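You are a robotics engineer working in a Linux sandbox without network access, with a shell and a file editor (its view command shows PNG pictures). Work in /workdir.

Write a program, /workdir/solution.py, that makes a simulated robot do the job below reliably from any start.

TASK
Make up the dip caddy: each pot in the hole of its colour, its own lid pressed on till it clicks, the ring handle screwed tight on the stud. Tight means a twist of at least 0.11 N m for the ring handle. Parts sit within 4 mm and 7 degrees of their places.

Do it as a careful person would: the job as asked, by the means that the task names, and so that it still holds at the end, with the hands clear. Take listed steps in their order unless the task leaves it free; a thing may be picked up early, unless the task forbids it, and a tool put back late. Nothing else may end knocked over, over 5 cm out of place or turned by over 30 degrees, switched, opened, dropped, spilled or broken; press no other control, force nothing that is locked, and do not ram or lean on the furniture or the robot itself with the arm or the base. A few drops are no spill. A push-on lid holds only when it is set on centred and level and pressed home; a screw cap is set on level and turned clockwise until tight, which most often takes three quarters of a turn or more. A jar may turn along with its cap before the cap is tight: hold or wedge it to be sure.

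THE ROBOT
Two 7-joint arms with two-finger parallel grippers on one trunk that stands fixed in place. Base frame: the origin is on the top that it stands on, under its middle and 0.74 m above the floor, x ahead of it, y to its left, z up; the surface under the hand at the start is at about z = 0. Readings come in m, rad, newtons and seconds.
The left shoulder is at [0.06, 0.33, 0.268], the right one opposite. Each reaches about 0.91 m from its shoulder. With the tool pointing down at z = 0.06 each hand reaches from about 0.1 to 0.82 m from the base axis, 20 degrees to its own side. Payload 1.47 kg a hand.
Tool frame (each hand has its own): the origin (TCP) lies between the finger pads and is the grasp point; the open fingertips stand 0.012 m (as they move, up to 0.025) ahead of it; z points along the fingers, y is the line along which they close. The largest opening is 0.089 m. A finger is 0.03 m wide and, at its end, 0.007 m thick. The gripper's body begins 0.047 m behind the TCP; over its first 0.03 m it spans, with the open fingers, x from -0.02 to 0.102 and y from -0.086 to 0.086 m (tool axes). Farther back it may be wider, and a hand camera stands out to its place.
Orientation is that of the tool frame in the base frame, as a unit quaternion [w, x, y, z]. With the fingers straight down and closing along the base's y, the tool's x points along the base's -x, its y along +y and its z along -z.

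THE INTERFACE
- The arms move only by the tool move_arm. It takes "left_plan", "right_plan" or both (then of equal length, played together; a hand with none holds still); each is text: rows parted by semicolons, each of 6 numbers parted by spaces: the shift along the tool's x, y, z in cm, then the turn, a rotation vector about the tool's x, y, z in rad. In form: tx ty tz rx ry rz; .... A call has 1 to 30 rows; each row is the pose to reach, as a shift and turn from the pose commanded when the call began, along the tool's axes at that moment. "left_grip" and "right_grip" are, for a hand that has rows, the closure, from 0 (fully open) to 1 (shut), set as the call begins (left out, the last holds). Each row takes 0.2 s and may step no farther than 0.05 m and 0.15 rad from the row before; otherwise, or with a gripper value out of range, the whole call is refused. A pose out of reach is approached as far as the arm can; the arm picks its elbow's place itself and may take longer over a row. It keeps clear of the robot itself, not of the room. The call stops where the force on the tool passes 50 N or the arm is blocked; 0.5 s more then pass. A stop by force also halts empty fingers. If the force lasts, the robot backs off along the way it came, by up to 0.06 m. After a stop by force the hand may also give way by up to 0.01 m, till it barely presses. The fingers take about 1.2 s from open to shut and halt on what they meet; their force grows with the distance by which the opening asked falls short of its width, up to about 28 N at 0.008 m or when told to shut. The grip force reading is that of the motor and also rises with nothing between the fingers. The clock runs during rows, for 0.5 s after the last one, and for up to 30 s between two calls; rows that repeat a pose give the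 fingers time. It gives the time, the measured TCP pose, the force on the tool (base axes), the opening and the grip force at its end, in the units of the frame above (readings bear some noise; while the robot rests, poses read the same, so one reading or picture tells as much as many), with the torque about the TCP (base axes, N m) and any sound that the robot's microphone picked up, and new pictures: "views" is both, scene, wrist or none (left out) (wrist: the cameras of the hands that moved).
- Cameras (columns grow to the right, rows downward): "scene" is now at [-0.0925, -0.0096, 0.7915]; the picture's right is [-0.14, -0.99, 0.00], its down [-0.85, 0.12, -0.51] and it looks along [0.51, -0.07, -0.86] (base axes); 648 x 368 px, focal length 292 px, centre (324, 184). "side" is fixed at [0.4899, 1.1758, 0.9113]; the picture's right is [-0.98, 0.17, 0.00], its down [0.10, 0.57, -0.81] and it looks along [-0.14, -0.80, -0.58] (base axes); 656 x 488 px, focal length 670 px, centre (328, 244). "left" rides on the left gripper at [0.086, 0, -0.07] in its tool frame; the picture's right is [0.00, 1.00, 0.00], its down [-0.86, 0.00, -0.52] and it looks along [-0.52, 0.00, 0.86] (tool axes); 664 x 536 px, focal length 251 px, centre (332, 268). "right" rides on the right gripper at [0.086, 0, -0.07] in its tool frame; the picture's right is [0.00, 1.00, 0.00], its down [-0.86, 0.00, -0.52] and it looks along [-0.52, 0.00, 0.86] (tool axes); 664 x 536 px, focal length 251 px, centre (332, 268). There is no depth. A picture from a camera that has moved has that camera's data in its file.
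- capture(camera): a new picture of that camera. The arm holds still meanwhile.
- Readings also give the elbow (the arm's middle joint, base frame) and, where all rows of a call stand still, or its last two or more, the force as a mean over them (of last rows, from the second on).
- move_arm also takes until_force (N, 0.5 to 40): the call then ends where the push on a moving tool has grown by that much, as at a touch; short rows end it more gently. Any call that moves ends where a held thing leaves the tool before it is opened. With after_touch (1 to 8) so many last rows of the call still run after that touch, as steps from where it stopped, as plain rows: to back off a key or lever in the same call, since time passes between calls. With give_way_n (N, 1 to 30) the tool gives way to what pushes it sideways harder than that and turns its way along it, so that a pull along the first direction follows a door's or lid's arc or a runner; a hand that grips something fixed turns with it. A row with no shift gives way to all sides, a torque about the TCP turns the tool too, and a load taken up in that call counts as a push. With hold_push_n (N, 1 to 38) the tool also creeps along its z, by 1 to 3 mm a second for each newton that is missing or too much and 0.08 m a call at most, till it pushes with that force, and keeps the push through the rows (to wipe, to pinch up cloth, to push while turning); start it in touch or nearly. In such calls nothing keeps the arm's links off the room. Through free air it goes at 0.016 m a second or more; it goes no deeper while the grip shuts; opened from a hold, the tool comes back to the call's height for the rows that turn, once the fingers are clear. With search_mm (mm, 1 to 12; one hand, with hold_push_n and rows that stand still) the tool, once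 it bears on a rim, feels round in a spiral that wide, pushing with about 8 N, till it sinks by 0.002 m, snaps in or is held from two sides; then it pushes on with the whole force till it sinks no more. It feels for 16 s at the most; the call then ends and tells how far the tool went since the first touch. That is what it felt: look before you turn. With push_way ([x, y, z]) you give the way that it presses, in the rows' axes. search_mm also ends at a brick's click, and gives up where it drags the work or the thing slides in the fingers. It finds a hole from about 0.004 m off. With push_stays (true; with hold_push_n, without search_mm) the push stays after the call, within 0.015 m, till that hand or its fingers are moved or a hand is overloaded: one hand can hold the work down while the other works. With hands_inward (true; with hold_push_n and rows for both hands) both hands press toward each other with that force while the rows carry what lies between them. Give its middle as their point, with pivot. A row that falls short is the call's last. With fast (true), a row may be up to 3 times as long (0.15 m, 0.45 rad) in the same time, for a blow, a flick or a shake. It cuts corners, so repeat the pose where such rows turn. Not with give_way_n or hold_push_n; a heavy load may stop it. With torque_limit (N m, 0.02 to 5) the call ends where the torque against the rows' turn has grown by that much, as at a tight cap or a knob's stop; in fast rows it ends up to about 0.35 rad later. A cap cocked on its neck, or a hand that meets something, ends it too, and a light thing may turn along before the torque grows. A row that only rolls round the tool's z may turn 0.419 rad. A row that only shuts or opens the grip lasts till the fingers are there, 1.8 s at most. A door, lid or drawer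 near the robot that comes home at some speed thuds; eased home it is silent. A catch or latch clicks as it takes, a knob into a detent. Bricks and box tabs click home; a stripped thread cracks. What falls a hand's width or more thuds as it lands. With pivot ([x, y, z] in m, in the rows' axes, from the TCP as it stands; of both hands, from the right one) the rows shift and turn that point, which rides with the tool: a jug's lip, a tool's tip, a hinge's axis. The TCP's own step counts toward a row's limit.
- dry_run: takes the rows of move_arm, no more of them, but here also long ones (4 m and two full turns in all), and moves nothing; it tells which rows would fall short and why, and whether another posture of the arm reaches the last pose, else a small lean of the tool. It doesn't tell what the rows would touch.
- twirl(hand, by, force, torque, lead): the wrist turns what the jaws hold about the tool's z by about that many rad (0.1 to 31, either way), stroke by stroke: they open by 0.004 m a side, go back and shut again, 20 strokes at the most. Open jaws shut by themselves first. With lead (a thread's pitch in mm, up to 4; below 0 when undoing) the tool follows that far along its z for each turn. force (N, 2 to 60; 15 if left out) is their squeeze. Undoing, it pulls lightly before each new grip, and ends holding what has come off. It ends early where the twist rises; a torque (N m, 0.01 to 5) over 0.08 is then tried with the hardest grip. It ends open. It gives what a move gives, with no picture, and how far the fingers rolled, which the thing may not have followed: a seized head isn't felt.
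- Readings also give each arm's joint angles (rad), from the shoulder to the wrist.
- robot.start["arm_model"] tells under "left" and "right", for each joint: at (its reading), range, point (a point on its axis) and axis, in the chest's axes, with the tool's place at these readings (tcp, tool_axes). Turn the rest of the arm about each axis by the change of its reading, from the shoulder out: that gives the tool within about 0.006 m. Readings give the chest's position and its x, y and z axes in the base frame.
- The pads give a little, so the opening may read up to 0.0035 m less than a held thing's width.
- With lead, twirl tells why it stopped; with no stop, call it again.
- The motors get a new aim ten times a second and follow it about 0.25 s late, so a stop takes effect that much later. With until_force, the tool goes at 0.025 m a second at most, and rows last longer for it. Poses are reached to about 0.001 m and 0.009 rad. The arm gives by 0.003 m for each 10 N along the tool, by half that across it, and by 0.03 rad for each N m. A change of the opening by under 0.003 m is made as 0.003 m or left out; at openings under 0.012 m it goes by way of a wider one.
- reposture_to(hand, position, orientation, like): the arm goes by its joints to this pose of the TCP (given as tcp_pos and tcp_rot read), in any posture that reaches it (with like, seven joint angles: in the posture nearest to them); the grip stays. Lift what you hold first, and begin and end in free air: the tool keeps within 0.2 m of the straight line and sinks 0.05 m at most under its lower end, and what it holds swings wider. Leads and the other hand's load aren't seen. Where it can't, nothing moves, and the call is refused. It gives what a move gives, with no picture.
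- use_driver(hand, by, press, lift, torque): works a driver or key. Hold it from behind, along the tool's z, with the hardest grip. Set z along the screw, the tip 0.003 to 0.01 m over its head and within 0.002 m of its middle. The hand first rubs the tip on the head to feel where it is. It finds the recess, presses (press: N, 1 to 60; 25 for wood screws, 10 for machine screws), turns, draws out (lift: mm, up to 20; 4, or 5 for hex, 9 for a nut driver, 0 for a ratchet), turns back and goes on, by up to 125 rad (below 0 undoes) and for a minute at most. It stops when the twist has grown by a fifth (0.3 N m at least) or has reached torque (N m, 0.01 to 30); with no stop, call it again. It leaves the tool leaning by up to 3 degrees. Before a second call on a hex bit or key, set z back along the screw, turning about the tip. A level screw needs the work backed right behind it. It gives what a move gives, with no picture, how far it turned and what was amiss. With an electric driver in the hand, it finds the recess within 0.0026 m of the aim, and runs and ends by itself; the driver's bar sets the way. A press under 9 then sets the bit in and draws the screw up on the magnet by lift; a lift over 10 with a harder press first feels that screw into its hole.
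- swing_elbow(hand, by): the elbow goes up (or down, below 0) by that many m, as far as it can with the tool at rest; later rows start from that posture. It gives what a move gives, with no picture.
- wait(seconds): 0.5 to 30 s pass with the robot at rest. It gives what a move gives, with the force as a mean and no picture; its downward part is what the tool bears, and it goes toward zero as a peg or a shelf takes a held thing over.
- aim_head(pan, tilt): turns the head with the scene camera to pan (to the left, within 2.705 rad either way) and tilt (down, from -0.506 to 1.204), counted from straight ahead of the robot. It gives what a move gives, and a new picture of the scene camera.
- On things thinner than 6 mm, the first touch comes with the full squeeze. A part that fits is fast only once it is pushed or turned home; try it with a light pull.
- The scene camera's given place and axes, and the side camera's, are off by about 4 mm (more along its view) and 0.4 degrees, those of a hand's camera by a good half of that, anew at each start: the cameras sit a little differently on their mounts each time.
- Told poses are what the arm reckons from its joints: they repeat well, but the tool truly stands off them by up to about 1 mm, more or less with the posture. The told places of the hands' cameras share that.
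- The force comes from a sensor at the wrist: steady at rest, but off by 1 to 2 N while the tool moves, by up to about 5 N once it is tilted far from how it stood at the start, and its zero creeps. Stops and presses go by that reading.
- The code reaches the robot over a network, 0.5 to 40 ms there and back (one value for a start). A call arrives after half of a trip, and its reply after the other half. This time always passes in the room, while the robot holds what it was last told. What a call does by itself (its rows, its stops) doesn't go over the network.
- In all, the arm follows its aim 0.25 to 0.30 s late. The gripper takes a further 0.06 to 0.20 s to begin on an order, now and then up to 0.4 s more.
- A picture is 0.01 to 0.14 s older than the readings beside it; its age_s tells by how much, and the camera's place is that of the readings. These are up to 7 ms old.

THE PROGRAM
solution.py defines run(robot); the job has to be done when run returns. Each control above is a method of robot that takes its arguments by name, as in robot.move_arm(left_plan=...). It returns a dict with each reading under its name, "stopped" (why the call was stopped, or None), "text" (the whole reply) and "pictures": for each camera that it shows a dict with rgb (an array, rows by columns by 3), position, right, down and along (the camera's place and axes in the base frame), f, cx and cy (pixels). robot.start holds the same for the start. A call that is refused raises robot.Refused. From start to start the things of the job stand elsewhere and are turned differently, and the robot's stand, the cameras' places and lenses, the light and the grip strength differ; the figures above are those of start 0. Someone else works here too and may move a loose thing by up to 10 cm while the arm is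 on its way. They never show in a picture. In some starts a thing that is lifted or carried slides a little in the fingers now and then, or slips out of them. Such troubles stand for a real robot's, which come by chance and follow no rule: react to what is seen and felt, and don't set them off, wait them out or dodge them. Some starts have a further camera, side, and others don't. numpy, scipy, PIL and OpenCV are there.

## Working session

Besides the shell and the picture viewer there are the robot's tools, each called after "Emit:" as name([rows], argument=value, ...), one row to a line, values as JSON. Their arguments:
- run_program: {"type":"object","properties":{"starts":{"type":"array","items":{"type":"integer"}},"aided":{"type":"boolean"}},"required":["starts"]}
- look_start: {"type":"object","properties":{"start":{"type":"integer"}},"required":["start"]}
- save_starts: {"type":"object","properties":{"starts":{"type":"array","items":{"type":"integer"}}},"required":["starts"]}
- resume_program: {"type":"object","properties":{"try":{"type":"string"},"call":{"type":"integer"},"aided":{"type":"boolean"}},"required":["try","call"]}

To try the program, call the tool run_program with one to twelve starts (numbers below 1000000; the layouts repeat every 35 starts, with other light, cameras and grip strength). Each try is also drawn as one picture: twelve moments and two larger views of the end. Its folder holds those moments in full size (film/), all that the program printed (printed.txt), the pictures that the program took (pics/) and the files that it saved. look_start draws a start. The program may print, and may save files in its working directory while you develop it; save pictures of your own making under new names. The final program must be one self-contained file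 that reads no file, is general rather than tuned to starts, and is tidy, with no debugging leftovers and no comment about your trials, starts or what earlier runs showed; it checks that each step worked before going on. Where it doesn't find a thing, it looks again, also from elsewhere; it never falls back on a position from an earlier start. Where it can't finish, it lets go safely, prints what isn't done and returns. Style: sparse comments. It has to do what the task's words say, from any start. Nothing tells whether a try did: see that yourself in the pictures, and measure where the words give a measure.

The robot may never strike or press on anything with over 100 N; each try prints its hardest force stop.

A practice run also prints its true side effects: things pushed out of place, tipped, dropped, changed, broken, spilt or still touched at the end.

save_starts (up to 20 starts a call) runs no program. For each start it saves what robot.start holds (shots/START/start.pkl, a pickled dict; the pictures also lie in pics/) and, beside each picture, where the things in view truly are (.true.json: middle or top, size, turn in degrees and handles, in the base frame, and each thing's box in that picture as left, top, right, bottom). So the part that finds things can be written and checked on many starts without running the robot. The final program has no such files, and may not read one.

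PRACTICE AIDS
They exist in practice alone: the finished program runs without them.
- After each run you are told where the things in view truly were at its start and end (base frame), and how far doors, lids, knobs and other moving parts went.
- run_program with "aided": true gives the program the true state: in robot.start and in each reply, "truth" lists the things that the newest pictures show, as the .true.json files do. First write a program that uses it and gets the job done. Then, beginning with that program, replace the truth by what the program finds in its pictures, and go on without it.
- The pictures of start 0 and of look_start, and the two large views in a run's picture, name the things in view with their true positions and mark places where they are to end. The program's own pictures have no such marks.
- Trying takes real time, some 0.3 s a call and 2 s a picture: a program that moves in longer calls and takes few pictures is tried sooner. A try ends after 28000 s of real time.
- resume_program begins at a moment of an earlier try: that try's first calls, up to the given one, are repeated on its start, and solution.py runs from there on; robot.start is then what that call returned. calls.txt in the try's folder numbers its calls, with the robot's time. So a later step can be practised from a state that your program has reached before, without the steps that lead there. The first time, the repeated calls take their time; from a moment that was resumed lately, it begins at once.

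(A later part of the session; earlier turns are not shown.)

```bash
cd /workdir && sed -n 421,885p solution.py
```

```text
    def pixel_size(self, point):
        return np.linalg.norm(point - self.eye) / self.focal

    def reaches(self, point, slack):
        """Shrinking ranges, in pixels, in which to look for the edges of a thing that may be off by slack."""
        first = max(slack / self.pixel_size(point), 3)
        return np.geomspace(first, 1.5, int(np.log(first) / 0.5) + 1)

    def pixels(self, uv):
        u, v = uv.reshape(len(uv), -1, 2).clip(-9, 9999).astype(np.float32).transpose(2, 0, 1)
        return cv2.remap(self.rgb, u, v, cv2.INTER_LINEAR, borderValue=(np.nan,) * 3).reshape(*uv.shape[:-1], 3)

    def colours(self, points):
        return self.pixels(self.project(points))

    def trace(self, outline):
        """Where an outline lies in the picture, and its normals there."""
        uv = self.project(outline[..., :3])
        way = self.project(outline[..., :3] + 1e-4 * outline[..., 3:6]) - uv
        return uv, np.stack([-way[..., 1], way[..., 0]], -1) / (np.linalg.norm(way, axis=-1, keepdims=True) + 1e-12)

    def agreement(self, outline):
        """How well the picture's edges run along each point of an outline; NaN where that is not seen."""
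        uv, normal = self.trace(outline)
        index = np.round(uv).clip(0, np.array(self.field.shape[::-1]) - 1)
        u, v = np.moveaxis(index.astype(int), -1, 0)
        along = (self.field[v, u] * (normal[..., 0] - 1j * normal[..., 1]) ** 2).real
        return np.where((np.abs(index - uv).max(-1) < 1) & np.isfinite(self.rgb[v, u, 0]), along, np.nan)

    def edges(self, outline, reach):
        """For each point of an outline: the nearest strong edge within reach pixels, normal, weight, if in view."""
        uv, normal = self.trace(outline)
        steps = np.arange(-reach - 1, reach + 1.1, 0.5)
        profile = self.pixels(uv[:, None] + steps[:, None] * normal[:, None])
        slope = 2 * ndimage.gaussian_filter1d(profile, 1.3, axis=1, order=1, mode="nearest")
        change = outline[:, None, 6:]
        strength = np.where(change.any(-1), (slope * change).sum(-1), np.linalg.norm(slope, axis=-1))
        strength = np.nan_to_num(strength).clip(0)
        before, here, after = strength[:, :-2], strength[:, 1:-1], strength[:, 2:]
        merit = np.sqrt(here) * np.exp(-(steps[1:-1] / reach) ** 2) * (here >= before) * (here > after)
        best = np.arange(len(uv)), merit.argmax(1)
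        bend = np.minimum(before - 2 * here + after, -1e-9)
        offset = steps[1:-1][best[1]] + 0.25 * (before - after)[best] / bend[best]
        seen = np.isfinite(profile).all((1, 2))
        weight = np.clip(here[best] / 0.03 - 0.25, 0, 1) * (merit[best] > 0) * seen
        return uv + offset.clip(-reach - 1, reach + 1)[:, None] * normal, normal, weight, seen

    def roundness(self, grid, radius):
        """How well edges follow a circle round each point of a level grid."""
        view = self.colours(grid)
        radius = radius / (grid[1, 0, 0] - grid[0, 0, 0])
        steps = np.arange(-int(radius) - 3, int(radius) + 4)
        offset = steps + 1j * steps[:, None]
        ring = np.exp(-(np.abs(offset) - radius) ** 2 / 1.2)
        kernel, edges = ring * np.exp(2j * np.angle(offset)) / ring.sum(), edge_field(view).astype(complex)
        score = cv2.filter2D(edges.real, -1, kernel.real) + cv2.filter2D(edges.imag, -1, kernel.imag)
        seen = cv2.filter2D(np.isfinite(view[..., 0]).astype(float), -1, ring / ring.sum())
        return np.where(np.isfinite(view[..., 0]), score / np.maximum(seen, 0.7), 0)

    def darkness(self, points):
        return np.clip((0.8 - self.colours(points).max(-1)) / 0.25, 0, 1)


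def fit(model, guess, spread, reaches, in_view=0.7):
    """Draws the (picture, outline) pairs of model(params) onto the edges seen; gives params and the share matched."""
    params = np.array(guess, float)

    def misses(trial):
        drawn = np.vstack([picture.project(outline[:, :3]) for picture, outline in model(trial)])
        return ((drawn - uv) * normal).sum(1)

    for reach in reaches:
        edges = [picture.edges(outline, reach) for picture, outline in model(params)]
        uv, normal, weight, seen = map(np.concatenate, zip(*edges))
        miss, step = misses(params), np.zeros(len(params))
        slopes = np.array([misses(params + 1e-3 * change) - miss for change in np.diag(spread)]) / 1e-3
        for _ in range(6):
            pull = slopes * weight / (1 + ((miss + step @ slopes) / (reach / 4)) ** 2)
            step = -np.linalg.solve(pull @ slopes.T + np.eye(len(params)), pull @ miss + (params - guess) / spread)
        params += step * spread
    along = np.concatenate([np.where(outline[:, 6:].any(1), 1, picture.agreement(outline))
                            for picture, outline in model(params)])
    match = along.clip(0) * np.exp(-((miss + step @ slopes) / 1.2) ** 2) * weight
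    return params, np.nansum(match) / max(seen.sum(), in_view * len(seen))


def fit_shift(picture, outline, spread, slack, aways=(0,), ups=(0,), in_view=0.7):
    """The shift that draws an outline onto the edges seen, and the share that match.

    The spread counts away from the eye, across and up; the fit is tried from each of the shifts away and up.
    """
    middle = outline[:, :3].mean(0)
    away = np.arctan2(*(middle - picture.eye)[1::-1])
    ways = np.array([unit(away), unit(away + np.pi / 2), UP])
    fits = [fit(lambda trial: [(picture, outline + np.r_[trial @ ways, np.zeros(6)])], np.array([far, 0, up]),
                np.array(spread), picture.reaches(middle, slack), in_view) for far in aways for up in ups]
    shift, match = max(fits, key=lambda found: found[1] - 15 * np.linalg.norm(found[0]))
    return shift @ ways, match


def mean_of(maps):
    maps = np.array(maps)
    return np.nansum(maps, 0) / np.maximum(np.isfinite(maps).sum(0), 1), np.isfinite(maps).any(0)


def fit_caddy(pictures, guess, spread=(0.01, 0.01, 0.05), reaches=(6, 4, 2.5, 1.5)):
    return fit(lambda pose: [(picture, caddy_outline(pose, picture.eye)) for picture in pictures],
               guess, np.array(spread), reaches, 0.15)


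def seek_caddy(pictures, middle, half):
    """The dark slab in an area that best shows the caddy's outline: its pose, and the share that matches."""
    grid = level_grid(middle, half, 0.005, CADDY_TOP)
    dark, seen = mean_of([picture.darkness(grid) for picture in pictures])
    yaws, around = np.radians(np.arange(-90, 90, 4)), level_grid((0, 0), 0.1925, 0.005, 0) + 0.0025
    scores = []
    for yaw in yaws:
        gap = box_gap(around - UP, np.array([0, 0, yaw]), CADDY_HALF, 0)
        slab, margin = gap < 0, (gap > 0.008) & (gap < 0.035)
        scores.append(cv2.filter2D((dark - 0.4) * seen, -1, slab / slab.sum() - margin / margin.sum()))
    fits = [fit_caddy(pictures, np.r_[grid[i, j, :2], yaws[k]]) for k, i, j in peaks(np.array(scores), 0.2, 9)[:4]]
    return max(fits, key=lambda found: found[1], default=(None, 0))


def seek_leaflet(pictures, caddy):
    """The pose behind the caddy at which the leaflet's outline shows best, and the share of it that matches."""
    grid = level_grid(caddy[:2] + (0.3, 0), (0.2, 0.3), 0.006, 0)
    options = []
    for yaw in np.radians(np.arange(-14, 15, 2)):
        outlines = leaflet_outline(np.array([0, 0, yaw]))[::2] + np.pad(grid, ((0, 0), (0, 0), (0, 6)))[:, :, None]
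        score = np.nansum(pictures[-1].agreement(outlines), -1)
        options += [(score[index], np.r_[grid[index][:2], yaw]) for index in peaks(score, 0, 5)[:3]]
    fits = [fit(lambda pose: [(picture, leaflet_outline(pose)) for picture in pictures],
                guess, np.array([0.01, 0.01, 0.03]), (5, 3, 2), 0.1)
            for _, guess in sorted(options, key=lambda option: -option[0])[:8]]
    return max(fits, key=lambda found: found[1], default=(None, 0))


@dataclass(eq=False)
class Sighting:
    """Something like a part in one picture, with the log odds for each colour that it may have."""
    picture: Picture
    part: Part
    odds: dict

    @property
    def landmark(self):
        part = self.part
        return part.foot + part.axis * (0.015 if part.lying else {"pot": DIP_H, "lid": LID_EDGE}.get(part.kind, 0.005))

    def apply(self, part):
        part.foot, part.lying = self.part.foot, self.part.lying
        if part.lying:
            part.yaw = self.part.yaw
        elif part.kind == "handle":
            part.yaw += wrap(2 * (self.part.yaw - part.yaw)) / 2


def sight_discs(picture, kind, grid, allowed):
    """Pots or lids that stand on the allowed points of a level grid."""
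    radius, top = (DIP_R, DIP_H) if kind == "pot" else (LID_R, LID_EDGE)
    roundness = picture.roundness(grid + top * UP, radius) * allowed
    for index in peaks(roundness, 0.38, 9)[:24]:
        foot = grid[index]
        aways = (0, -0.003, 0.003) if picture.pixel_size(foot) < 0.001 else (0,)
        shift, match = fit_shift(picture, disc_outline(kind, foot, picture), (0.005, 0.005, 1e-6), 0.0022, aways)
        face = picture.colours(level_grid(foot + shift, 0.0145, 0.0007, foot[2] + top))
        seen = np.isfinite(face[..., 0])
        if seen.mean() > 0.6:
            colour = np.median(face[seen], 0)
            grey = np.where(seen, face.mean(-1), colour.mean())
            lettering = np.percentile(np.abs(grey - ndimage.median_filter(grey, 13)), 96)
            close, odds = np.interp(picture.pixel_size(foot), (0.001, 0.002), (1, 0.7)), {}
            for name, tint in TINTS[kind].items():
                lidlike = 5.5 * close * np.log(np.clip(lettering / (close * LETTERING[name]), 0.45, 2.2))
                odds[name] = (7 * roundness[index] + 12 * match + (lidlike if kind == "lid" else -lidlike)
                              - 3.8 * np.sqrt(tint_cost(colour, tint, picture.ceiling)) - 8.3)
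            yield Sighting(picture, Part(kind, foot=foot + shift), odds)


def blobs(values, grid):
    """How much small patches of a map over a level grid stand out from what is round them."""
    step = grid[1, 0, 0] - grid[0, 0, 0]
    return cv2.GaussianBlur(values, (0, 0), 0.006 / step) - cv2.GaussianBlur(values, (0, 0), 0.03 / step)


def fallen_pot(pose):
    """A pot on its side, with its middle over x, y and its mouth towards the yaw."""
    pot = Part("pot", yaw=pose[2], lying=True)
    pot.foot = np.r_[pose[:2], FALLEN_MIDDLE] - POT_H / 2 * pot.axis
    return pot


def guess_fallen(picture, spot):
    """The poses of a pot on its side near a spot that agree best with the picture."""
    shifts, options = level_grid((0, 0), 0.0135, 0.003, 0).reshape(-1, 3) + (0.0015, 0.0015, 0), []
    for yaw in np.radians(range(0, 360, 12)):
        outline = wall_outline(fallen_pot(np.r_[spot[:2], yaw]), picture.eye)[::2]
        score = np.nansum(picture.agreement(outline + np.pad(shifts, ((0, 0), (0, 6)))[:, None]), -1) / len(outline)
        options.append((score.max(), np.r_[(spot + shifts[score.argmax()])[:2], yaw]))
    return [pose for _, pose in sorted(options, key=lambda option: -option[0])[:5]]


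def fit_fallen(picture, pose):
    """The sighting of a pot on its side near a pose, judged by its outline and the colours of wall and label."""
    outline = wall_outline(fallen_pot(pose), picture.eye)

    def model(trial):
        return [(picture, turned_outline(outline, pose, trial[2]) + np.r_[trial[:2], np.zeros(7)])]

    change, match = fit(model, np.zeros(3), np.array([0.004, 0.004, 0.15]), picture.reaches(outline[0, :3], 0.0035))
    pot, odds = fallen_pot(pose + change), dict.fromkeys(COLOURS, 22 * match)
    for kind, along, weight in (("wall", 0.01, 4.2), ("lid", 0.026, 1.6)):
        band = circle(pot.foot + along * pot.axis, POT_EDGES[0][0] + along * np.tan(POT_TAPER), plane=pot.section)
        shown = picture.colours(band[np.argsort(np.linalg.norm(band[:, :3] - picture.eye, axis=1))[:16], :3])
        colour = np.median(np.nan_to_num(shown), 0)
        for name in COLOURS:
            odds[name] -= weight * np.sqrt(tint_cost(colour, TINTS[kind][name], picture.ceiling))
    return Sighting(picture, pot, odds)


def sight_fallen(picture, grid, allowed, expected):
    """Pots that lie on their sides at the allowed points of a level grid, or about where they are expected."""
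    view = picture.colours(grid + FALLEN_MIDDLE * UP)
    tinted = np.nan_to_num(np.minimum(np.ptp(view, axis=-1) / (0.15 * view.mean(-1) + 0.001), 1), nan=0.3)
    spots = peaks(blobs(cv2.GaussianBlur(tinted, (0, 0), 3), grid) * allowed, 0.15, 15)[:20]
    guesses = [[np.r_[(pot.foot + along * pot.axis)[:2], pot.yaw] for along in (0.016, 0.02, 0.024)]
               for pot in expected if pot.lying and pot.foot is not None]
    for poses in guesses + [guess_fallen(picture, grid[index]) for index in spots]:
        yield max((fit_fallen(picture, pose) for pose in poses), key=lambda seen: max(seen.odds.values()))


def guess_handle(picture, spot, lying):
    """The handle whose knob shows at a spot and whose stem agrees best with the picture."""
    ray = spot + KNOB_R * UP - picture.eye
    knob = picture.eye + ray * ((KNOB_R - 0.001 if lying else KNOB_H / 2) - picture.eye[2]) / ray[2]
    yaws = np.radians(range(0, 360, 3) if lying else range(0, 180, 9))
    handles = [Part("handle", yaw=yaw, lying=lying) for yaw in yaws]
    for handle in handles:
        handle.foot = knob - KNOB_H / 2 * handle.axis
    stems = np.array([stem_outline(handle, picture.eye) for handle in handles])
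    return handles[np.nansum(picture.agreement(stems), -1).argmax()]


def sight_handles(picture, grid, allowed, expected):
    """Dark knobs with a shaft and a ring, lying or standing on the allowed points of a level grid."""
    blob = blobs(np.nan_to_num(picture.darkness(grid + KNOB_R * UP), nan=0.3), grid)
    for index in peaks(blob * allowed, 0.3, 11)[:6]:
        guesses = [guess_handle(picture, grid[index], lying) for lying in (True, False)]
        if expected.foot is not None and np.linalg.norm((expected.foot - grid[index])[:2]) < 0.025:
            guesses.append(replace(expected))
        for handle in guesses:
            shift, knob_match = fit_shift(picture, knob_outline(handle, picture), (0.005, 0.005, 1e-6), 0.004,
                                          (0, -0.005, 0.005))
            handle.foot = handle.foot + shift
            knob = handle.foot + KNOB_H / 2 * handle.axis
            outline = np.vstack([knob_outline(handle, picture), stem_outline(handle, picture.eye)])
            turn, match = fit(lambda trial: [(picture, turned_outline(outline, knob, trial[0]))], np.zeros(1),
                              np.array([0.1]), picture.reaches(knob, 0.003))
            handle.yaw += turn[0]
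            handle.foot = knob - KNOB_H / 2 * handle.axis
            odds = 12 * knob_match + 28 * match + 5 * blob[index] - (22 if handle.lying else 25.5)
            yield Sighting(picture, handle, {"ring": odds})


def sight_load(picture, load):
    """How far a held part is from where it was thought to be; None where it does not show upright."""
    steps = 0.003 * np.arange(-3, 4)
    if load.kind == "handle":
        shift, match = fit_shift(picture, knob_outline(load, picture), (0.002, 0.001, 0.0007), 0.002, steps, (0,), 0.4)
        return shift if match > 0.6 else None
    if load.kind == "pot":
        outline, aways, ups, lead = pot_outline(load, picture), steps[1:-1], np.r_[-0.012, steps], 0.11
    else:
        outline, aways, ups, lead = disc_outline("lid", load.foot, picture), steps, steps, 0.15
    shift, match = fit_shift(picture, outline, (0.002, 0.001, 0.0008), 0.002, steps[2:-2], (0,), 0.4)
    slide, better = fit_shift(picture, outline, (0.002, 0.001, 0.002), 0.002, aways, ups, 0.4)
    if better > match + lead:
        return slide if better > 0.4 else None
    return shift if match > 0.3 else None


def identify(sightings, parts):
    """The best sighting of each part that shows; what one part accounts for is not used for another."""
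    def near(seen, foot):
        return foot is not None and np.linalg.norm(foot - seen.part.foot) < 0.02

    found = {}
    while True:
        options = []
        for part in (part for part in parts if part not in found):
            odds = {seen: seen.odds[part.colour] + 4 * near(seen, part.foot)
                    for seen in sightings if seen.part.kind == part.kind and (part.upset or not seen.part.lying)}
            # On the table, a part that could not be had so far is also taken on weaker evidence.
            leeway = min(2 * part.failures, 6)
            weights = {seen: np.logaddexp(0, odds[seen]) for seen in odds
                       if odds[seen] > -leeway * (seen.part.lying or seen.part.foot[2] < HOLE_FLOOR / 2)}
            for first in weights:
                group = [seen for seen in weights if near(seen, first.part.foot)]
                best = max(group, key=lambda seen: np.sqrt(weights[seen]) / seen.picture.pixel_size(seen.part.foot))
                misses = sum(near(first, foot) for foot in part.missed_at)
                options.append((sum(weights[seen] for seen in group) / 4 ** misses, odds[best], part, best))
        if not options:
            return found
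        *_, part, found[part] = max(options, key=lambda option: option[:2])
        solid = found[part].part.solid()
        sightings = [seen for seen in sightings if not seen.picture.covers(solid, seen.landmark)]


class Eyes:
    """Takes pictures and keeps the scene up to date."""

    def __init__(self, link, scene):
        self.link, self.scene = link, scene
        self.mounts = {camera: np.zeros(6) for camera in ("left", "right", "scene")}
        self.anchor = None

    def capture(self, camera):
        return Picture(camera, self.link.call("capture", camera=camera)["pictures"][camera], self.mounts[camera])

    def look_down(self, pan):
        """A picture from the scene camera, turned to the table if it rides on the head."""
        with contextlib.suppress(Trouble):
            self.link.call("aim_head", pan=pan, tilt=1.15)
        return self.capture("scene")

    def look(self, arm):
        """A picture from a hand, less the hand and its load; finds how the load sits in the fingers."""
        picture = self.capture(arm.name).without(arm.position + hand_solids(arm.width) @ arm.axes.T)
        if arm.load is None:
            return picture
        load = replace(arm.load, foot=arm.position + arm.axes @ arm.load_foot, yaw=arm.state[3] - arm.load_spin)
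        if abs(arm.state[4] - arm.load_pitch) < 0.05:
            shift = sight_load(picture, load)
            arm.load_seen = shift is not None
            if arm.load_seen:
                load.foot = load.foot + shift
                arm.load_foot = (load.foot - arm.position) @ arm.axes
        return picture.without([load.solid()])

    def less_leaflet(self, picture):
        return picture.without([] if self.scene.leaflet is None else [leaflet_corners(self.scene.leaflet)])

    def bare(self, picture):
        """The picture less the parts and the leaflet, which hide the caddy."""
        solids = [part.solid() for part in self.scene.parts if part.foot is not None]
        solids = [np.maximum(solid, (-9, -9, CADDY_TOP)) if self.scene.on_caddy(solid[0]) else solid
                  for solid in solids]
        return self.less_leaflet(picture).without(solids)

    def locate_caddy(self, pictures):
        pose, match = seek_caddy(pictures, TABLE_MIDDLE, TABLE_HALF)
        if match < 0.15:
            raise Trouble("the caddy is nowhere to be seen")
        self.fix_caddy(pose)

    def follow_caddy(self, picture):
        """Seeks the caddy round its place in a picture from the head, and tells whether it has been moved."""
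        pose, match = seek_caddy([self.less_leaflet(picture)], self.anchor, 0.33)
        if match < 0.4:
            return False
        pose[2] = self.anchor[2] + wrap(2 * (pose[2] - self.anchor[2])) / 2
        moved = (np.abs(pose - self.anchor) > (0.008, 0.008, 0.04)).any()
        if moved:
            self.fix_caddy(pose)
        return moved

    def fix_caddy(self, pose):
        self.anchor = pose
        self.scene.set_caddy(pose)

    def read_collars(self, pictures):
        """Gives each hole the colour of its collar."""
        costs = []
        for hole in to_world(self.scene.caddy, HOLES, CADDY_TOP):
            collar = circle(hole, (HOLE_R + COLLAR_R) / 2)[:, :3]
            views = [picture for picture in pictures if np.isfinite(picture.colours(collar)).mean() > 0.5]
            views.sort(key=lambda view: view.pixel_size(hole))
            seen = [(np.nanmedian(view.colours(collar), 0), view.ceiling) for view in views[:4]]
            costs.append([sum(np.sqrt(tint_cost(colour, TINTS["lid"][name], ceiling)) for colour, ceiling in seen)
                          for name in COLOURS])
        self.scene.holes = {COLOURS[name]: HOLES[hole] for hole, name in zip(*linear_sum_assignment(costs))}

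    def calibrate(self, camera, pictures):
        """Finds how a camera sits on its mount from its views of the caddy."""
        views = [self.bare(picture) for picture in pictures if picture.camera == camera]
        free = 1e-6 if camera == "scene" else 0.01
        spread = np.r_[free, free, 5 * free, np.repeat((0.004, 0.007) if camera == "scene" else (0.002, 0.004), 3)]
        reaches = (4, 2.5, 1.5, 1.5) if camera == "scene" else (12, 7, 4, 2.5, 1.5, 1.5)

        def model(trial):
            return [(view.remount(trial[3:]), caddy_outline(trial[:3], view.eye)) for view in views]

        found, match = fit(model, np.r_[self.scene.caddy, np.zeros(6)], spread, reaches, 0.1)
        if match < 0.55:
            raise Trouble(f"the {camera} camera's views of the caddy do not agree")
        self.fix_caddy(found[:3])
        self.mounts[camera] = found[3:]
        for picture in pictures:
            picture.remount(self.mounts[picture.camera])

    def locate_leaflet(self, pictures):
        pose, match = seek_leaflet(pictures, self.scene.caddy)
        if match > 0.2:
            self.scene.leaflet = pose

    def check_caddy(self, picture):
        """Weighs one close picture against the caddy's measured pose; false if it shows the caddy to be gone."""
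        view, reaches = [self.bare(picture)], picture.reaches(np.r_[self.anchor[:2], 0], 0.0025)
        if np.isfinite(view[0].colours(caddy_outline(self.anchor, picture.eye)[:, :3])).mean() < 0.15:
            return True
        pose, match = fit_caddy(view, self.anchor, (0.0015, 0.0015, 0.01), reaches)
        if match < 0.64:
            guesses = self.anchor + level_grid((0, 0), 0.01, 0.004, 0).reshape(-1, 3) + (0.002, 0.002, 0)
            fits = [fit_caddy(view, guess, reaches=reaches) for guess in guesses]
            pose, match = max(fits, key=lambda found: found[1])
        if match < 0.47:
            return False
        if np.linalg.norm((pose - self.anchor) * (1, 1, 0.1)) > 0.003:
            self.anchor = pose
        self.scene.set_caddy((pose + self.anchor) / 2)
        return True

    def sightings(self, picture):
        scene, picture = self.scene, self.less_leaflet(picture)
        area = (picture.eye, 0.32, 0.0015) if picture.eye[2] < 0.3 else (TABLE_MIDDLE, TABLE_HALF, 0.0025)
        table = level_grid(*area, 0)
        free = (box_gap(table - UP, scene.caddy, CADDY_HALF, 0) > 0.01) & (scene.robot_gap(table) > 0.01)
        found = [*sight_discs(picture, "pot", table, free), *sight_discs(picture, "lid", table, free)]
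        if not scene.handle.done:
            found += sight_handles(picture, table, free, scene.handle)
        if any(pot.upset and not pot.done for pot in scene.pots.values()):
            found += sight_fallen(picture, table, free, scene.pots.values())
        grid = level_grid(scene.caddy, 0.18, area[2], 0)
        caddy = scene.on_caddy(grid)
        holes = np.linalg.norm(to_local(scene.caddy, grid)[:, :, None] - HOLES, axis=-1).min(-1) < HOLE_R
        found += sight_discs(picture, "pot", grid + HOLE_FLOOR * UP, holes)
        if not all(pot.done for pot in scene.pots.values()):
            found += sight_discs(picture, "pot", grid + CADDY_TOP * UP, caddy & ~holes)
        return [*found, *sight_discs(picture, "lid", grid + LID_RESTING * UP, caddy)]

    def take_stock(self, pictures):
        """Finds anew all the parts that are not done with."""
        found = identify([seen for picture in pictures for seen in self.sightings(picture)], self.scene.parts)
        for part in self.scene.parts:
            if not part.done:
                part.foot = None
                if part in found:
                    found[part].apply(part)

    def find(self, part, picture):
        """Looks for a part in a close picture, and corrects the places of its neighbours."""
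        found = identify(self.sightings(picture), self.scene.parts)
        for other, seen in found.items():
            near = other.foot is not None and np.linalg.norm(other.foot - seen.part.foot) < 0.02
            if other is part or (near and not other.done and picture.pixel_size(other.foot) < 0.001):
                seen.apply(other)
        if part not in found and not part.done:
            part.missed_at.append(part.foot)
            part.foot, part.upset = None, True
        return part in found


# A state of a hand is (x, y, z, heading, pitch): the fingers close along a level line, the camera
# stands out towards the heading, and a positive pitch tips the fingers towards the heading.
```

```bash
cd /workdir && sed -n 886,1300p solution.py
```

```text
PITCHES = np.radians([0, -12, 12, -24, 24, 36, 48])
HOVER = 0.06
WRIST, WRIST_OFFSET = 0.247, 0.076
PARKED_JOINTS = [-1.4, 0.14, 0.0, 1.74, 0.0, 1.26, 0.0]


def frame(state):
    """The tool's axes as columns, for one state or for rows of them."""
    heading, pitch = np.asarray(state)[..., 3], np.asarray(state)[..., 4, None]
    ahead = unit(heading)
    return np.stack([ahead * np.cos(pitch) + UP * np.sin(pitch), unit(heading - np.pi / 2),
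                     ahead * np.sin(pitch) - UP * np.cos(pitch)], -1)


def state_for(point, in_tool, heading, pitch):
    """The state that brings a point of the tool frame to a point of the base frame."""
    state = np.array([0, 0, 0, heading, pitch], float)
    state[:3] = point - frame(state) @ in_tool
    return state


def shifted(state, shift):
    return state + np.r_[shift, 0, 0]


def raised(state, height):
    return shifted(state, UP * height)


def tip_ahead(width):
    return np.interp(width, [0.01, 0.03, 0.05, 0.06, 0.075, 0.089], [0.025, 0.0245, 0.0225, 0.0207, 0.017, 0.012])


def pinch_state(point, width, heading, pitch):
    """Fingers shut to width on an upright thing, with their lowest edge as high as point."""
    slope = abs(np.sin(pitch))
    inset = min(0.015, 0.0015 / max(slope, 1e-6))
    on_tip = np.array([-np.sign(pitch) * (0.015 - inset), 0, tip_ahead(width)])
    return state_for(point + UP * inset * slope, on_tip, heading, pitch)


def hand_spheres(width):
    """The fingers, and the rest of the hand, as rows of x, y, z, radius in the tool frame."""
    tip, half = tip_ahead(width), width / 2
    fingers = [(x, side * (half + thick), tip - back, 0) for x in np.linspace(-0.015, 0.015, 5) for side in (-1, 1)
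               for back, thick in ((0, 0), (0, 0.007), (0.014, 0.013), (0.038, 0.028))]
    body = [(x, y, z, 0) for x in (-0.02, 0.02) for y in (half + 0.042) * np.linspace(-1, 1, 7)
            for z in (-0.047, -0.077)]
    body += [(x, y, z, 0) for x in (0.05, 0.076, 0.102) for y in (-0.025, 0, 0.025) for z in (-0.047, -0.075, -0.1)]
    body += [(-0.057, y, z, 0) for y in (-0.022, 0, 0.022) for z in (-0.079, -0.118)]
    body += [(0, y, -0.11, 0.04) for y in (-0.025, 0.025)] + [(0, 0, z, 0.05) for z in (-0.16, -0.21, -0.26)]
    return np.array(fingers), np.array(body)


def between(start, end, step, turn=0.12):
    """States from just after start to end along a straight line."""
    count = max(np.linalg.norm(end[:3] - start[:3]) / step, np.linalg.norm(end[3:] - start[3:]) / turn, 1)
    return np.linspace(start, end, int(np.ceil(count)) + 1)[1:]


def thinned(start, path, step, turn):
    """As few states of a dense path as keep the steps within the limits and the corners in place."""
    path = np.vstack([start, path])
    kept, last = [], 0
    for i in range(1, len(path) - 1):
        way = path[i + 1] - path[last]
        share = (i - last) / (i + 1 - last)
        bend = np.linalg.norm(np.cross(path[i, :3] - path[last, :3], way[:3])) / (np.linalg.norm(way[:3]) + 1e-9)
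        if np.linalg.norm(way[:3]) > step or np.linalg.norm(way[3:]) > turn or bend * share > 0.003:
            kept.append(i)
            last = i
    return path[kept + [len(path) - 1]]


class Link:
    """The robot with its newest readings and the sounds heard."""

    def __init__(self, robot):
        self.robot = robot
        self.readings = dict(robot.start)
        self.sounds = []

    def call(self, control, **arguments):
        try:
            reply = getattr(self.robot, control)(**arguments)
        except self.robot.Refused as refusal:
            raise Trouble(f"{control} was refused: {refusal}") from refusal
        self.readings.update(reply)
        if reply.get("heard"):
            self.sounds.append(str(reply["heard"]))
        return reply


class Arm:
    def __init__(self, name, link, scene):
        self.name, self.link, self.scene = name, link, scene
        self.side = 1 if name == "left" else -1
        self.shoulder = SHOULDERS[name]
        self.load = self.load_foot = None
        self.load_seen = False
        self.load_pitch = self.load_spin = self.width_asked = 0.0
        self.load_spheres = np.zeros((0, 4))
        self.parked = False
        self.hopeless = set()
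        self.failures = []
        self.heading = self.bearing(self.position) + self.side * self.read("joint angles")[6]

    def read(self, what):
        return np.array(self.link.readings[f"{self.name}_{what}"], float)

    @property
    def position(self):
        return self.read("tcp_pos")

    @property
    def axes(self):
        return Rotation.from_quat(np.roll(self.read("tcp_rot"), -1)).as_matrix()

    @property
    def width(self):
        return float(self.read("width"))

    @property
    def state(self):
        axes = self.axes
        heading = self.heading + wrap(np.arctan2(axes[0, 1], -axes[1, 1]) - self.heading)
        return np.r_[self.position, heading, np.arctan2(axes[:, 2] @ unit(heading), -axes[2, 2])]

    def bearing(self, point):
        return np.arctan2(point[1] - self.shoulder[1], point[0] - self.shoulder[0])

    def to_polar(self, state):
        bearing = self.bearing(state)
        return np.array([np.hypot(*(state[:2] - self.shoulder[:2])), bearing, state[2], state[3] - bearing, state[4]])

    def from_polar(self, polar):
        reach, bearing, z, twist, pitch = np.asarray(polar).T
        return np.stack([self.shoulder[0] + reach * np.cos(bearing), self.shoulder[1] + reach * np.sin(bearing),
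                         z, bearing + twist, pitch], -1)

    def headings(self, point, step=15, through=0.0):
        """Headings that the wrist's range allows over a point."""
        bearing = self.bearing(point)
        twists = wrap(through - bearing) + np.radians(np.arange(-360, 361, step))
        return bearing + twists[np.abs(twists) <= np.radians(200)]

    def strain(self, state):
        """How awkward a state is for the arm; infinite where it is out of reach."""
        wrist = state[:3] - WRIST * frame(state)[:, 2]
        near, far = np.hypot(*(wrist - self.shoulder)[:2]), np.linalg.norm(wrist - self.shoulder)
        other = np.hypot(*(wrist - self.shoulder * (1, -1, 1))[:2])
        if near < 0.188 or far > 0.715 or other < 0.14:
            return np.inf
        twist = abs(state[3] - self.bearing(state))
        failures = sum(np.hypot(*(state - failed)[:2]) < 0.025 and abs(state[3] - failed[3]) < 0.6
                       for failed in self.failures)
        return (0.15 * twist + 1.2 * max(twist - 2.0, 0) + failures
                + 8 * (max(0.24 - near, 0) + max(far - 0.58, 0) + max(0.24 - other, 0)))

    def clearance(self, path, width=None, skip=(), load=None):
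        """The least distance between the arm and the room along a path."""
        path = np.atleast_2d(path)
        fingers, body = hand_spheres(self.width if width is None else width)
        spheres = np.vstack([body, fingers, self.load_spheres if load is None else load])
        axes = frame(path)
        points = path[:, None, :3] + np.einsum("nij,kj->nki", axes, spheres[:, :3])
        wrist = path[:, :3] - WRIST * axes[:, :, 2]
        inward = self.shoulder + 0.15 * UP - wrist
        inward /= np.linalg.norm(inward, axis=1, keepdims=True)
        forearm = wrist[:, None] + inward[:, None] * np.array([WRIST_OFFSET, 0.15, 0.23])[:, None]
        folded = self.read("joint angles")[5] < 0
        return min((self.scene.gap(points, skip) - spheres[:, 3]).min(),
                   (points[:, :len(body), 2] - body[:, 3]).min() - 0.005,
                   self.scene.furniture_gap(wrist).min() - 0.05 - folded * WRIST_OFFSET,
                   self.scene.furniture_gap(forearm).min() - 0.06, forearm[..., 2].min() - 0.07)

    def routes(self, start, goal, width=None, skip=(), load=None):
        """Paths that swing round the arm's column and keep clear of the room, the short ones first."""
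        margin = min(0.01, *(self.clearance(end, width, skip, load) - 0.002 for end in (start, goal)))
        a, b = self.to_polar(start), self.to_polar(goal)
        paths = []
        for level, hub in itertools.product((0, 0.12, 0.17, 0.24, 0.31), (None, 0.3, 0.4, 0.22)):
            if 0 < level <= min(a[2], b[2]):
                continue
            high = [np.r_[end[:2], max(end[2], level), end[3:]] for end in (a, b)]
            inner = [np.r_[hub, end[1:]] for end in high if hub]
            corners = [a, high[0], *inner, high[1], b]
            legs = [np.linspace(p, q, 2 + int(np.linalg.norm((q - p) * (1, 0.6, 1, 0.25, 0.25)) / 0.006))[1:]
                    for p, q in zip(corners, corners[1:]) if np.any(p != q)]
            paths.append(self.from_polar(np.vstack(legs or [b[None]])))
        for path in sorted(paths, key=len):
            if self.clearance(path[::-3], width, skip, load) >= margin:
                yield path

    def rows(self, path, lead_in=False):
        """The plan for a path; a lead-in parts the first step where the tool has been pushed askew."""
        axes, rows = self.axes, [np.zeros(6)]
        for state in path:
            turn = Rotation.from_matrix(axes.T @ frame(state)).as_rotvec()
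            other = turn * (1 - 2 * np.pi / max(np.linalg.norm(turn), 1e-9))
            turn = min(turn, other, key=lambda option: np.linalg.norm(option - rows[-1][3:]))
            rows.append(np.r_[100 * (state[:3] - self.position) @ axes, turn])
        parts = 1 + lead_in * int(max(np.linalg.norm(rows[1][:3]) / 4.9, np.linalg.norm(rows[1][3:]) / 0.145))
        rows = [*np.linspace(rows[0], rows[1], parts + 1)[1:], *rows[2:]]
        return {f"{self.name}_plan": "; ".join(" ".join(f"{value:.4f}" for value in row) for row in rows)}

    def rehearse(self, *paths):
        """What a dry run has against these paths, played one after the other; empty if nothing."""
        rows = thinned(self.state, np.vstack(paths), 0.15, 0.6)
        if len(rows) > 30:
            rows = rows[np.linspace(0, len(rows) - 1, 30).round().astype(int)]
        try:
            text = self.link.robot.dry_run(**self.rows(rows))["text"]
        except self.link.robot.Refused as refusal:
            return str(refusal)
        return text if "fall short" in text else ""

    def plan(self, goal, then=(), start=None, after=(), tries=4, **hand):
        """A path to goal from which the paths of then can be played, or None."""
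        end = tuple(np.round(then[-1][-1] if then else goal, 3))
        if end in self.hopeless:
            return None
        for path in itertools.islice(self.routes(self.state if start is None else start, goal, **hand), tries):
            objection = self.rehearse(*after, path, *then)
            if not objection:
                return path
            if "no clear posture" in objection:
                self.hopeless.add(end)
                break
        return None

    def nearest(self, path):
        turn = np.abs(wrap(path[:, 3:] - self.state[3:])).sum(1)
        return np.argmin(np.linalg.norm(path[:, :3] - self.position, axis=1) + 0.05 * turn)

    def follow(self, path, **options):
        """Plays a path and tells why it stopped early, if it did."""
        self.parked = False
        for first in range(0, len(path), 27):
            rows = path[first:first + 27]
            reply = self.link.call("move_arm", **self.rows(rows, lead_in=True), **options)
            self.heading = rows[self.nearest(rows), 3]
            self.feel_load()
            if reply["stopped"]:
                return reply["stopped"]
        return None

    def feel_load(self):
        if self.load and self.width < self.width_asked + 0.001:
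            part = self.load
            part.upset = True
            self.forget_load()
            raise Moved(f"{part} slipped out of the fingers")

    def misses(self, state, shift=0.004, turn=0.05):
        error = self.state - state
        return np.linalg.norm(error[:3]) > shift or np.abs(error[3:]).max() > turn

    def travel(self, path, retrace=True):
        """Plays a path to its end, or else goes back the way it came."""
        step, start = 0.028 if self.load else 0.042, self.state
        stopped = self.follow(thinned(start, path, step, 0.125))
        if not stopped and self.misses(path[-1]) and not self.misses(path[-1], 0.015, 0.1):
            stopped = self.follow(path[-1:])
        if stopped or self.misses(path[-1]):
            self.failures.append(path[-1])
            if retrace:
                back = np.vstack([start, path])[self.nearest(path)::-1]
                back = np.vstack([between(self.state, back[0], 0.006, 0.03), back])
                self.follow(thinned(self.state, back, step, 0.125))
            raise Blocked(f"the {self.name} hand did not get there: {stopped or 'it fell short'}")

    def slide(self, goal):
        self.travel(between(self.state, goal, 0.006, 0.03), retrace=False)

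    def go(self, goal, path=None, **planning):
        """Travels to goal if there is a way; tells whether it got there."""
        path = self.plan(goal, **planning) if path is None else path
        try:
            if path is not None:
                self.travel(path)
        except Blocked:
            return False
        return path is not None

    def lower(self, goal, force, gently=0.012):
        """Goes over goal and down to it, gently for the last stretch; tells whether it touched on the way."""
        over = np.r_[goal[:2], self.position[2], goal[3:]]
        slow = raised(goal, min(gently, over[2] - goal[2]))
        path = np.vstack([between(self.state, over, 0.005), between(over, slow, 0.005), between(slow, goal, 0.0015)])
        stopped = self.follow(path, until_force=force)
        touched = "as much as was asked" in (stopped or "")
        if not touched and (stopped or self.misses(goal)):
            self.failures.append(goal)
            raise Blocked(f"the {self.name} hand did not get down: {stopped or 'it fell short'}")
        return touched

    def nudge(self, shift):
        """A small step from the commanded pose, which keeps up a push."""
        row = " ".join(f"{value:.4f}" for value in 100 * shift @ self.axes) + " 0 0 0"
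        return self.link.call("move_arm", **{f"{self.name}_plan": row})["stopped"]

    def twist(self, angle, step=0.15, rest=0, **options):
        """Rolls the tool clockwise about its own axis, from the commanded pose."""
        turns = list(np.linspace(0, angle, int(abs(angle) / step) + 2)[1:]) + [angle] * rest
        start = self.state[3]
        plan = "; ".join(f"0 0 0 0 0 {turn:.4f}" for turn in turns)
        stopped = self.link.call("move_arm", **{f"{self.name}_plan": plan}, **options)["stopped"]
        self.heading = start - angle / 2
        return stopped

    def grip(self, width):
        self.width_asked, closure = width, float(np.clip(1 - width / 0.089, 0, 1))
        self.link.call("move_arm", **{f"{self.name}_plan": "0 0 0 0 0 0", f"{self.name}_grip": closure})
        return self.width

    def take(self, part, pitch):
        """Notes that the fingers hold a part, which is upright when the tool has this pitch."""
        spheres = part.spheres()
        self.load, self.load_pitch = part, pitch
        self.load_spin = self.state[3] - part.yaw
        self.load_foot = (part.foot - self.position) @ self.axes
        self.load_spheres = np.c_[(spheres[:, :3] - self.position) @ self.axes, spheres[:, 3]]
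        part.foot = None

    def forget_load(self):
        self.load, self.load_spheres = None, np.zeros((0, 4))

    def park(self):
        """Swings the arm out to its own side, where it leaves the table to the other arm and the head."""
        if self.parked:
            return
        places = [self.from_polar([reach, self.side * 1.4, 0.27, 0, 0]) for reach in (0.52, 0.42, 0.32)]
        if not any(self.go(place) for place in places) and not self.go(places[0], tries=20):
            if self.load or self.position[2] < 0.13:
                raise Trouble(f"the {self.name} arm finds no way out to its side")
            self.unwind(places[0])
        self.parked = True

    def unwind(self, goal):
        self.link.call("reposture_to", hand=self.name, position=goal[:3].tolist(), like=PARKED_JOINTS,
                       orientation=np.roll(Rotation.from_matrix(frame(goal)).as_quat(), 1).tolist())
        self.heading = goal[3]
        self.hopeless.clear()

    def reset(self):
        """Parks the arm in its usual posture, as rows may have wound it up or folded its wrist over."""
        with contextlib.suppress(Trouble):
            self.park()
            if np.abs(self.read("joint angles") - PARKED_JOINTS).max() > 0.9:
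                self.unwind(self.state)


# Openings of the fingers, m: before the grip, on the thing, and as asked for in the grip.
OPENINGS = {"pot": (0.063, 0.048, 0.0445), "lid": (0.070, 0.055, 0.048),
            "shaft": (0.046, 0.008, 0.0), "ring": (0.04, 0.006, 0.0)}
# Ways to take a lying part so that it can be stood up, degrees: the heading less its yaw, and the pitch.
STANDING_UP = {"handle": [(180, 48), (180, 55)], "pot": [(180, 48), (180, 55), (0, -35), (0, -28)]}
# How much too high a part may come to rest and still be in its seat.
SEATED = {"pot": 0.005, "lid": 0.0028, "handle": 0.003}
PRESS_OPENING, PRESS_LIMIT = 0.016, 42.0
THREAD_PITCH, THREAD_ANGLE, TIGHT, RING_FREE = 0.00125, 6 * np.pi, 0.25, 0.066


@dataclass
class Grasp:
    arm: Arm
    state: np.ndarray
    put_pitch: float
    hold: str

    @property
    def opening(self):
        return OPENINGS[self.hold][0]


class Job:
    def __init__(self, robot):
        self.link = Link(robot)
        self.scene = Scene()
        self.arms = [Arm(name, self.link, self.scene) for name in SHOULDERS]
        self.eyes = Eyes(self.link, self.scene)
        self.viewpoints = itertools.cycle([(0.27, 0.0, 0.0), (0.42, 0.4, 0.4), (0.34, -0.25, -0.4)])
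        self.worker, self.screwed = None, 0.0

    # Looking

    def use(self, arm):
        self.worker = arm
        for other in self.arms:
            if other is not arm:
                other.park()

    def survey(self):
        """Pictures of the whole table from both hands and the head, each time from other places."""
        reach, turn, pan = next(self.viewpoints)
        pictures = []
        for arm in self.arms:
            self.use(arm)
            for bearing in (-0.9, 0.0, 0.9, 1.8):
                if arm.go(arm.from_polar([reach, arm.side * (bearing + turn), 0.36, 0, 0.2])):
                    pictures.append(self.eyes.look(arm))
            arm.park()
        return pictures + [self.eyes.look_down(pan)]

    def view_caddy(self, arm):
        """Close pictures of the caddy from three sides."""
        self.use(arm)
        pictures = []
        for twist, height in ((-1.6, 0.15), (0.0, 0.11), (1.6, 0.17), (-0.8, 0.22), (0.8, 0.22)):
            heading = arm.bearing(self.scene.caddy) + arm.side * twist
            polar = arm.to_polar(np.r_[self.scene.caddy[:2] - 0.04 * unit(heading)[:2], height, heading, 0])
            polar[0] = np.clip(polar[0], 0.26, 0.62)
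            goal = arm.from_polar(polar)
            if len(pictures) < 3 and arm.clearance(goal) > 0.015 and arm.go(goal):
```

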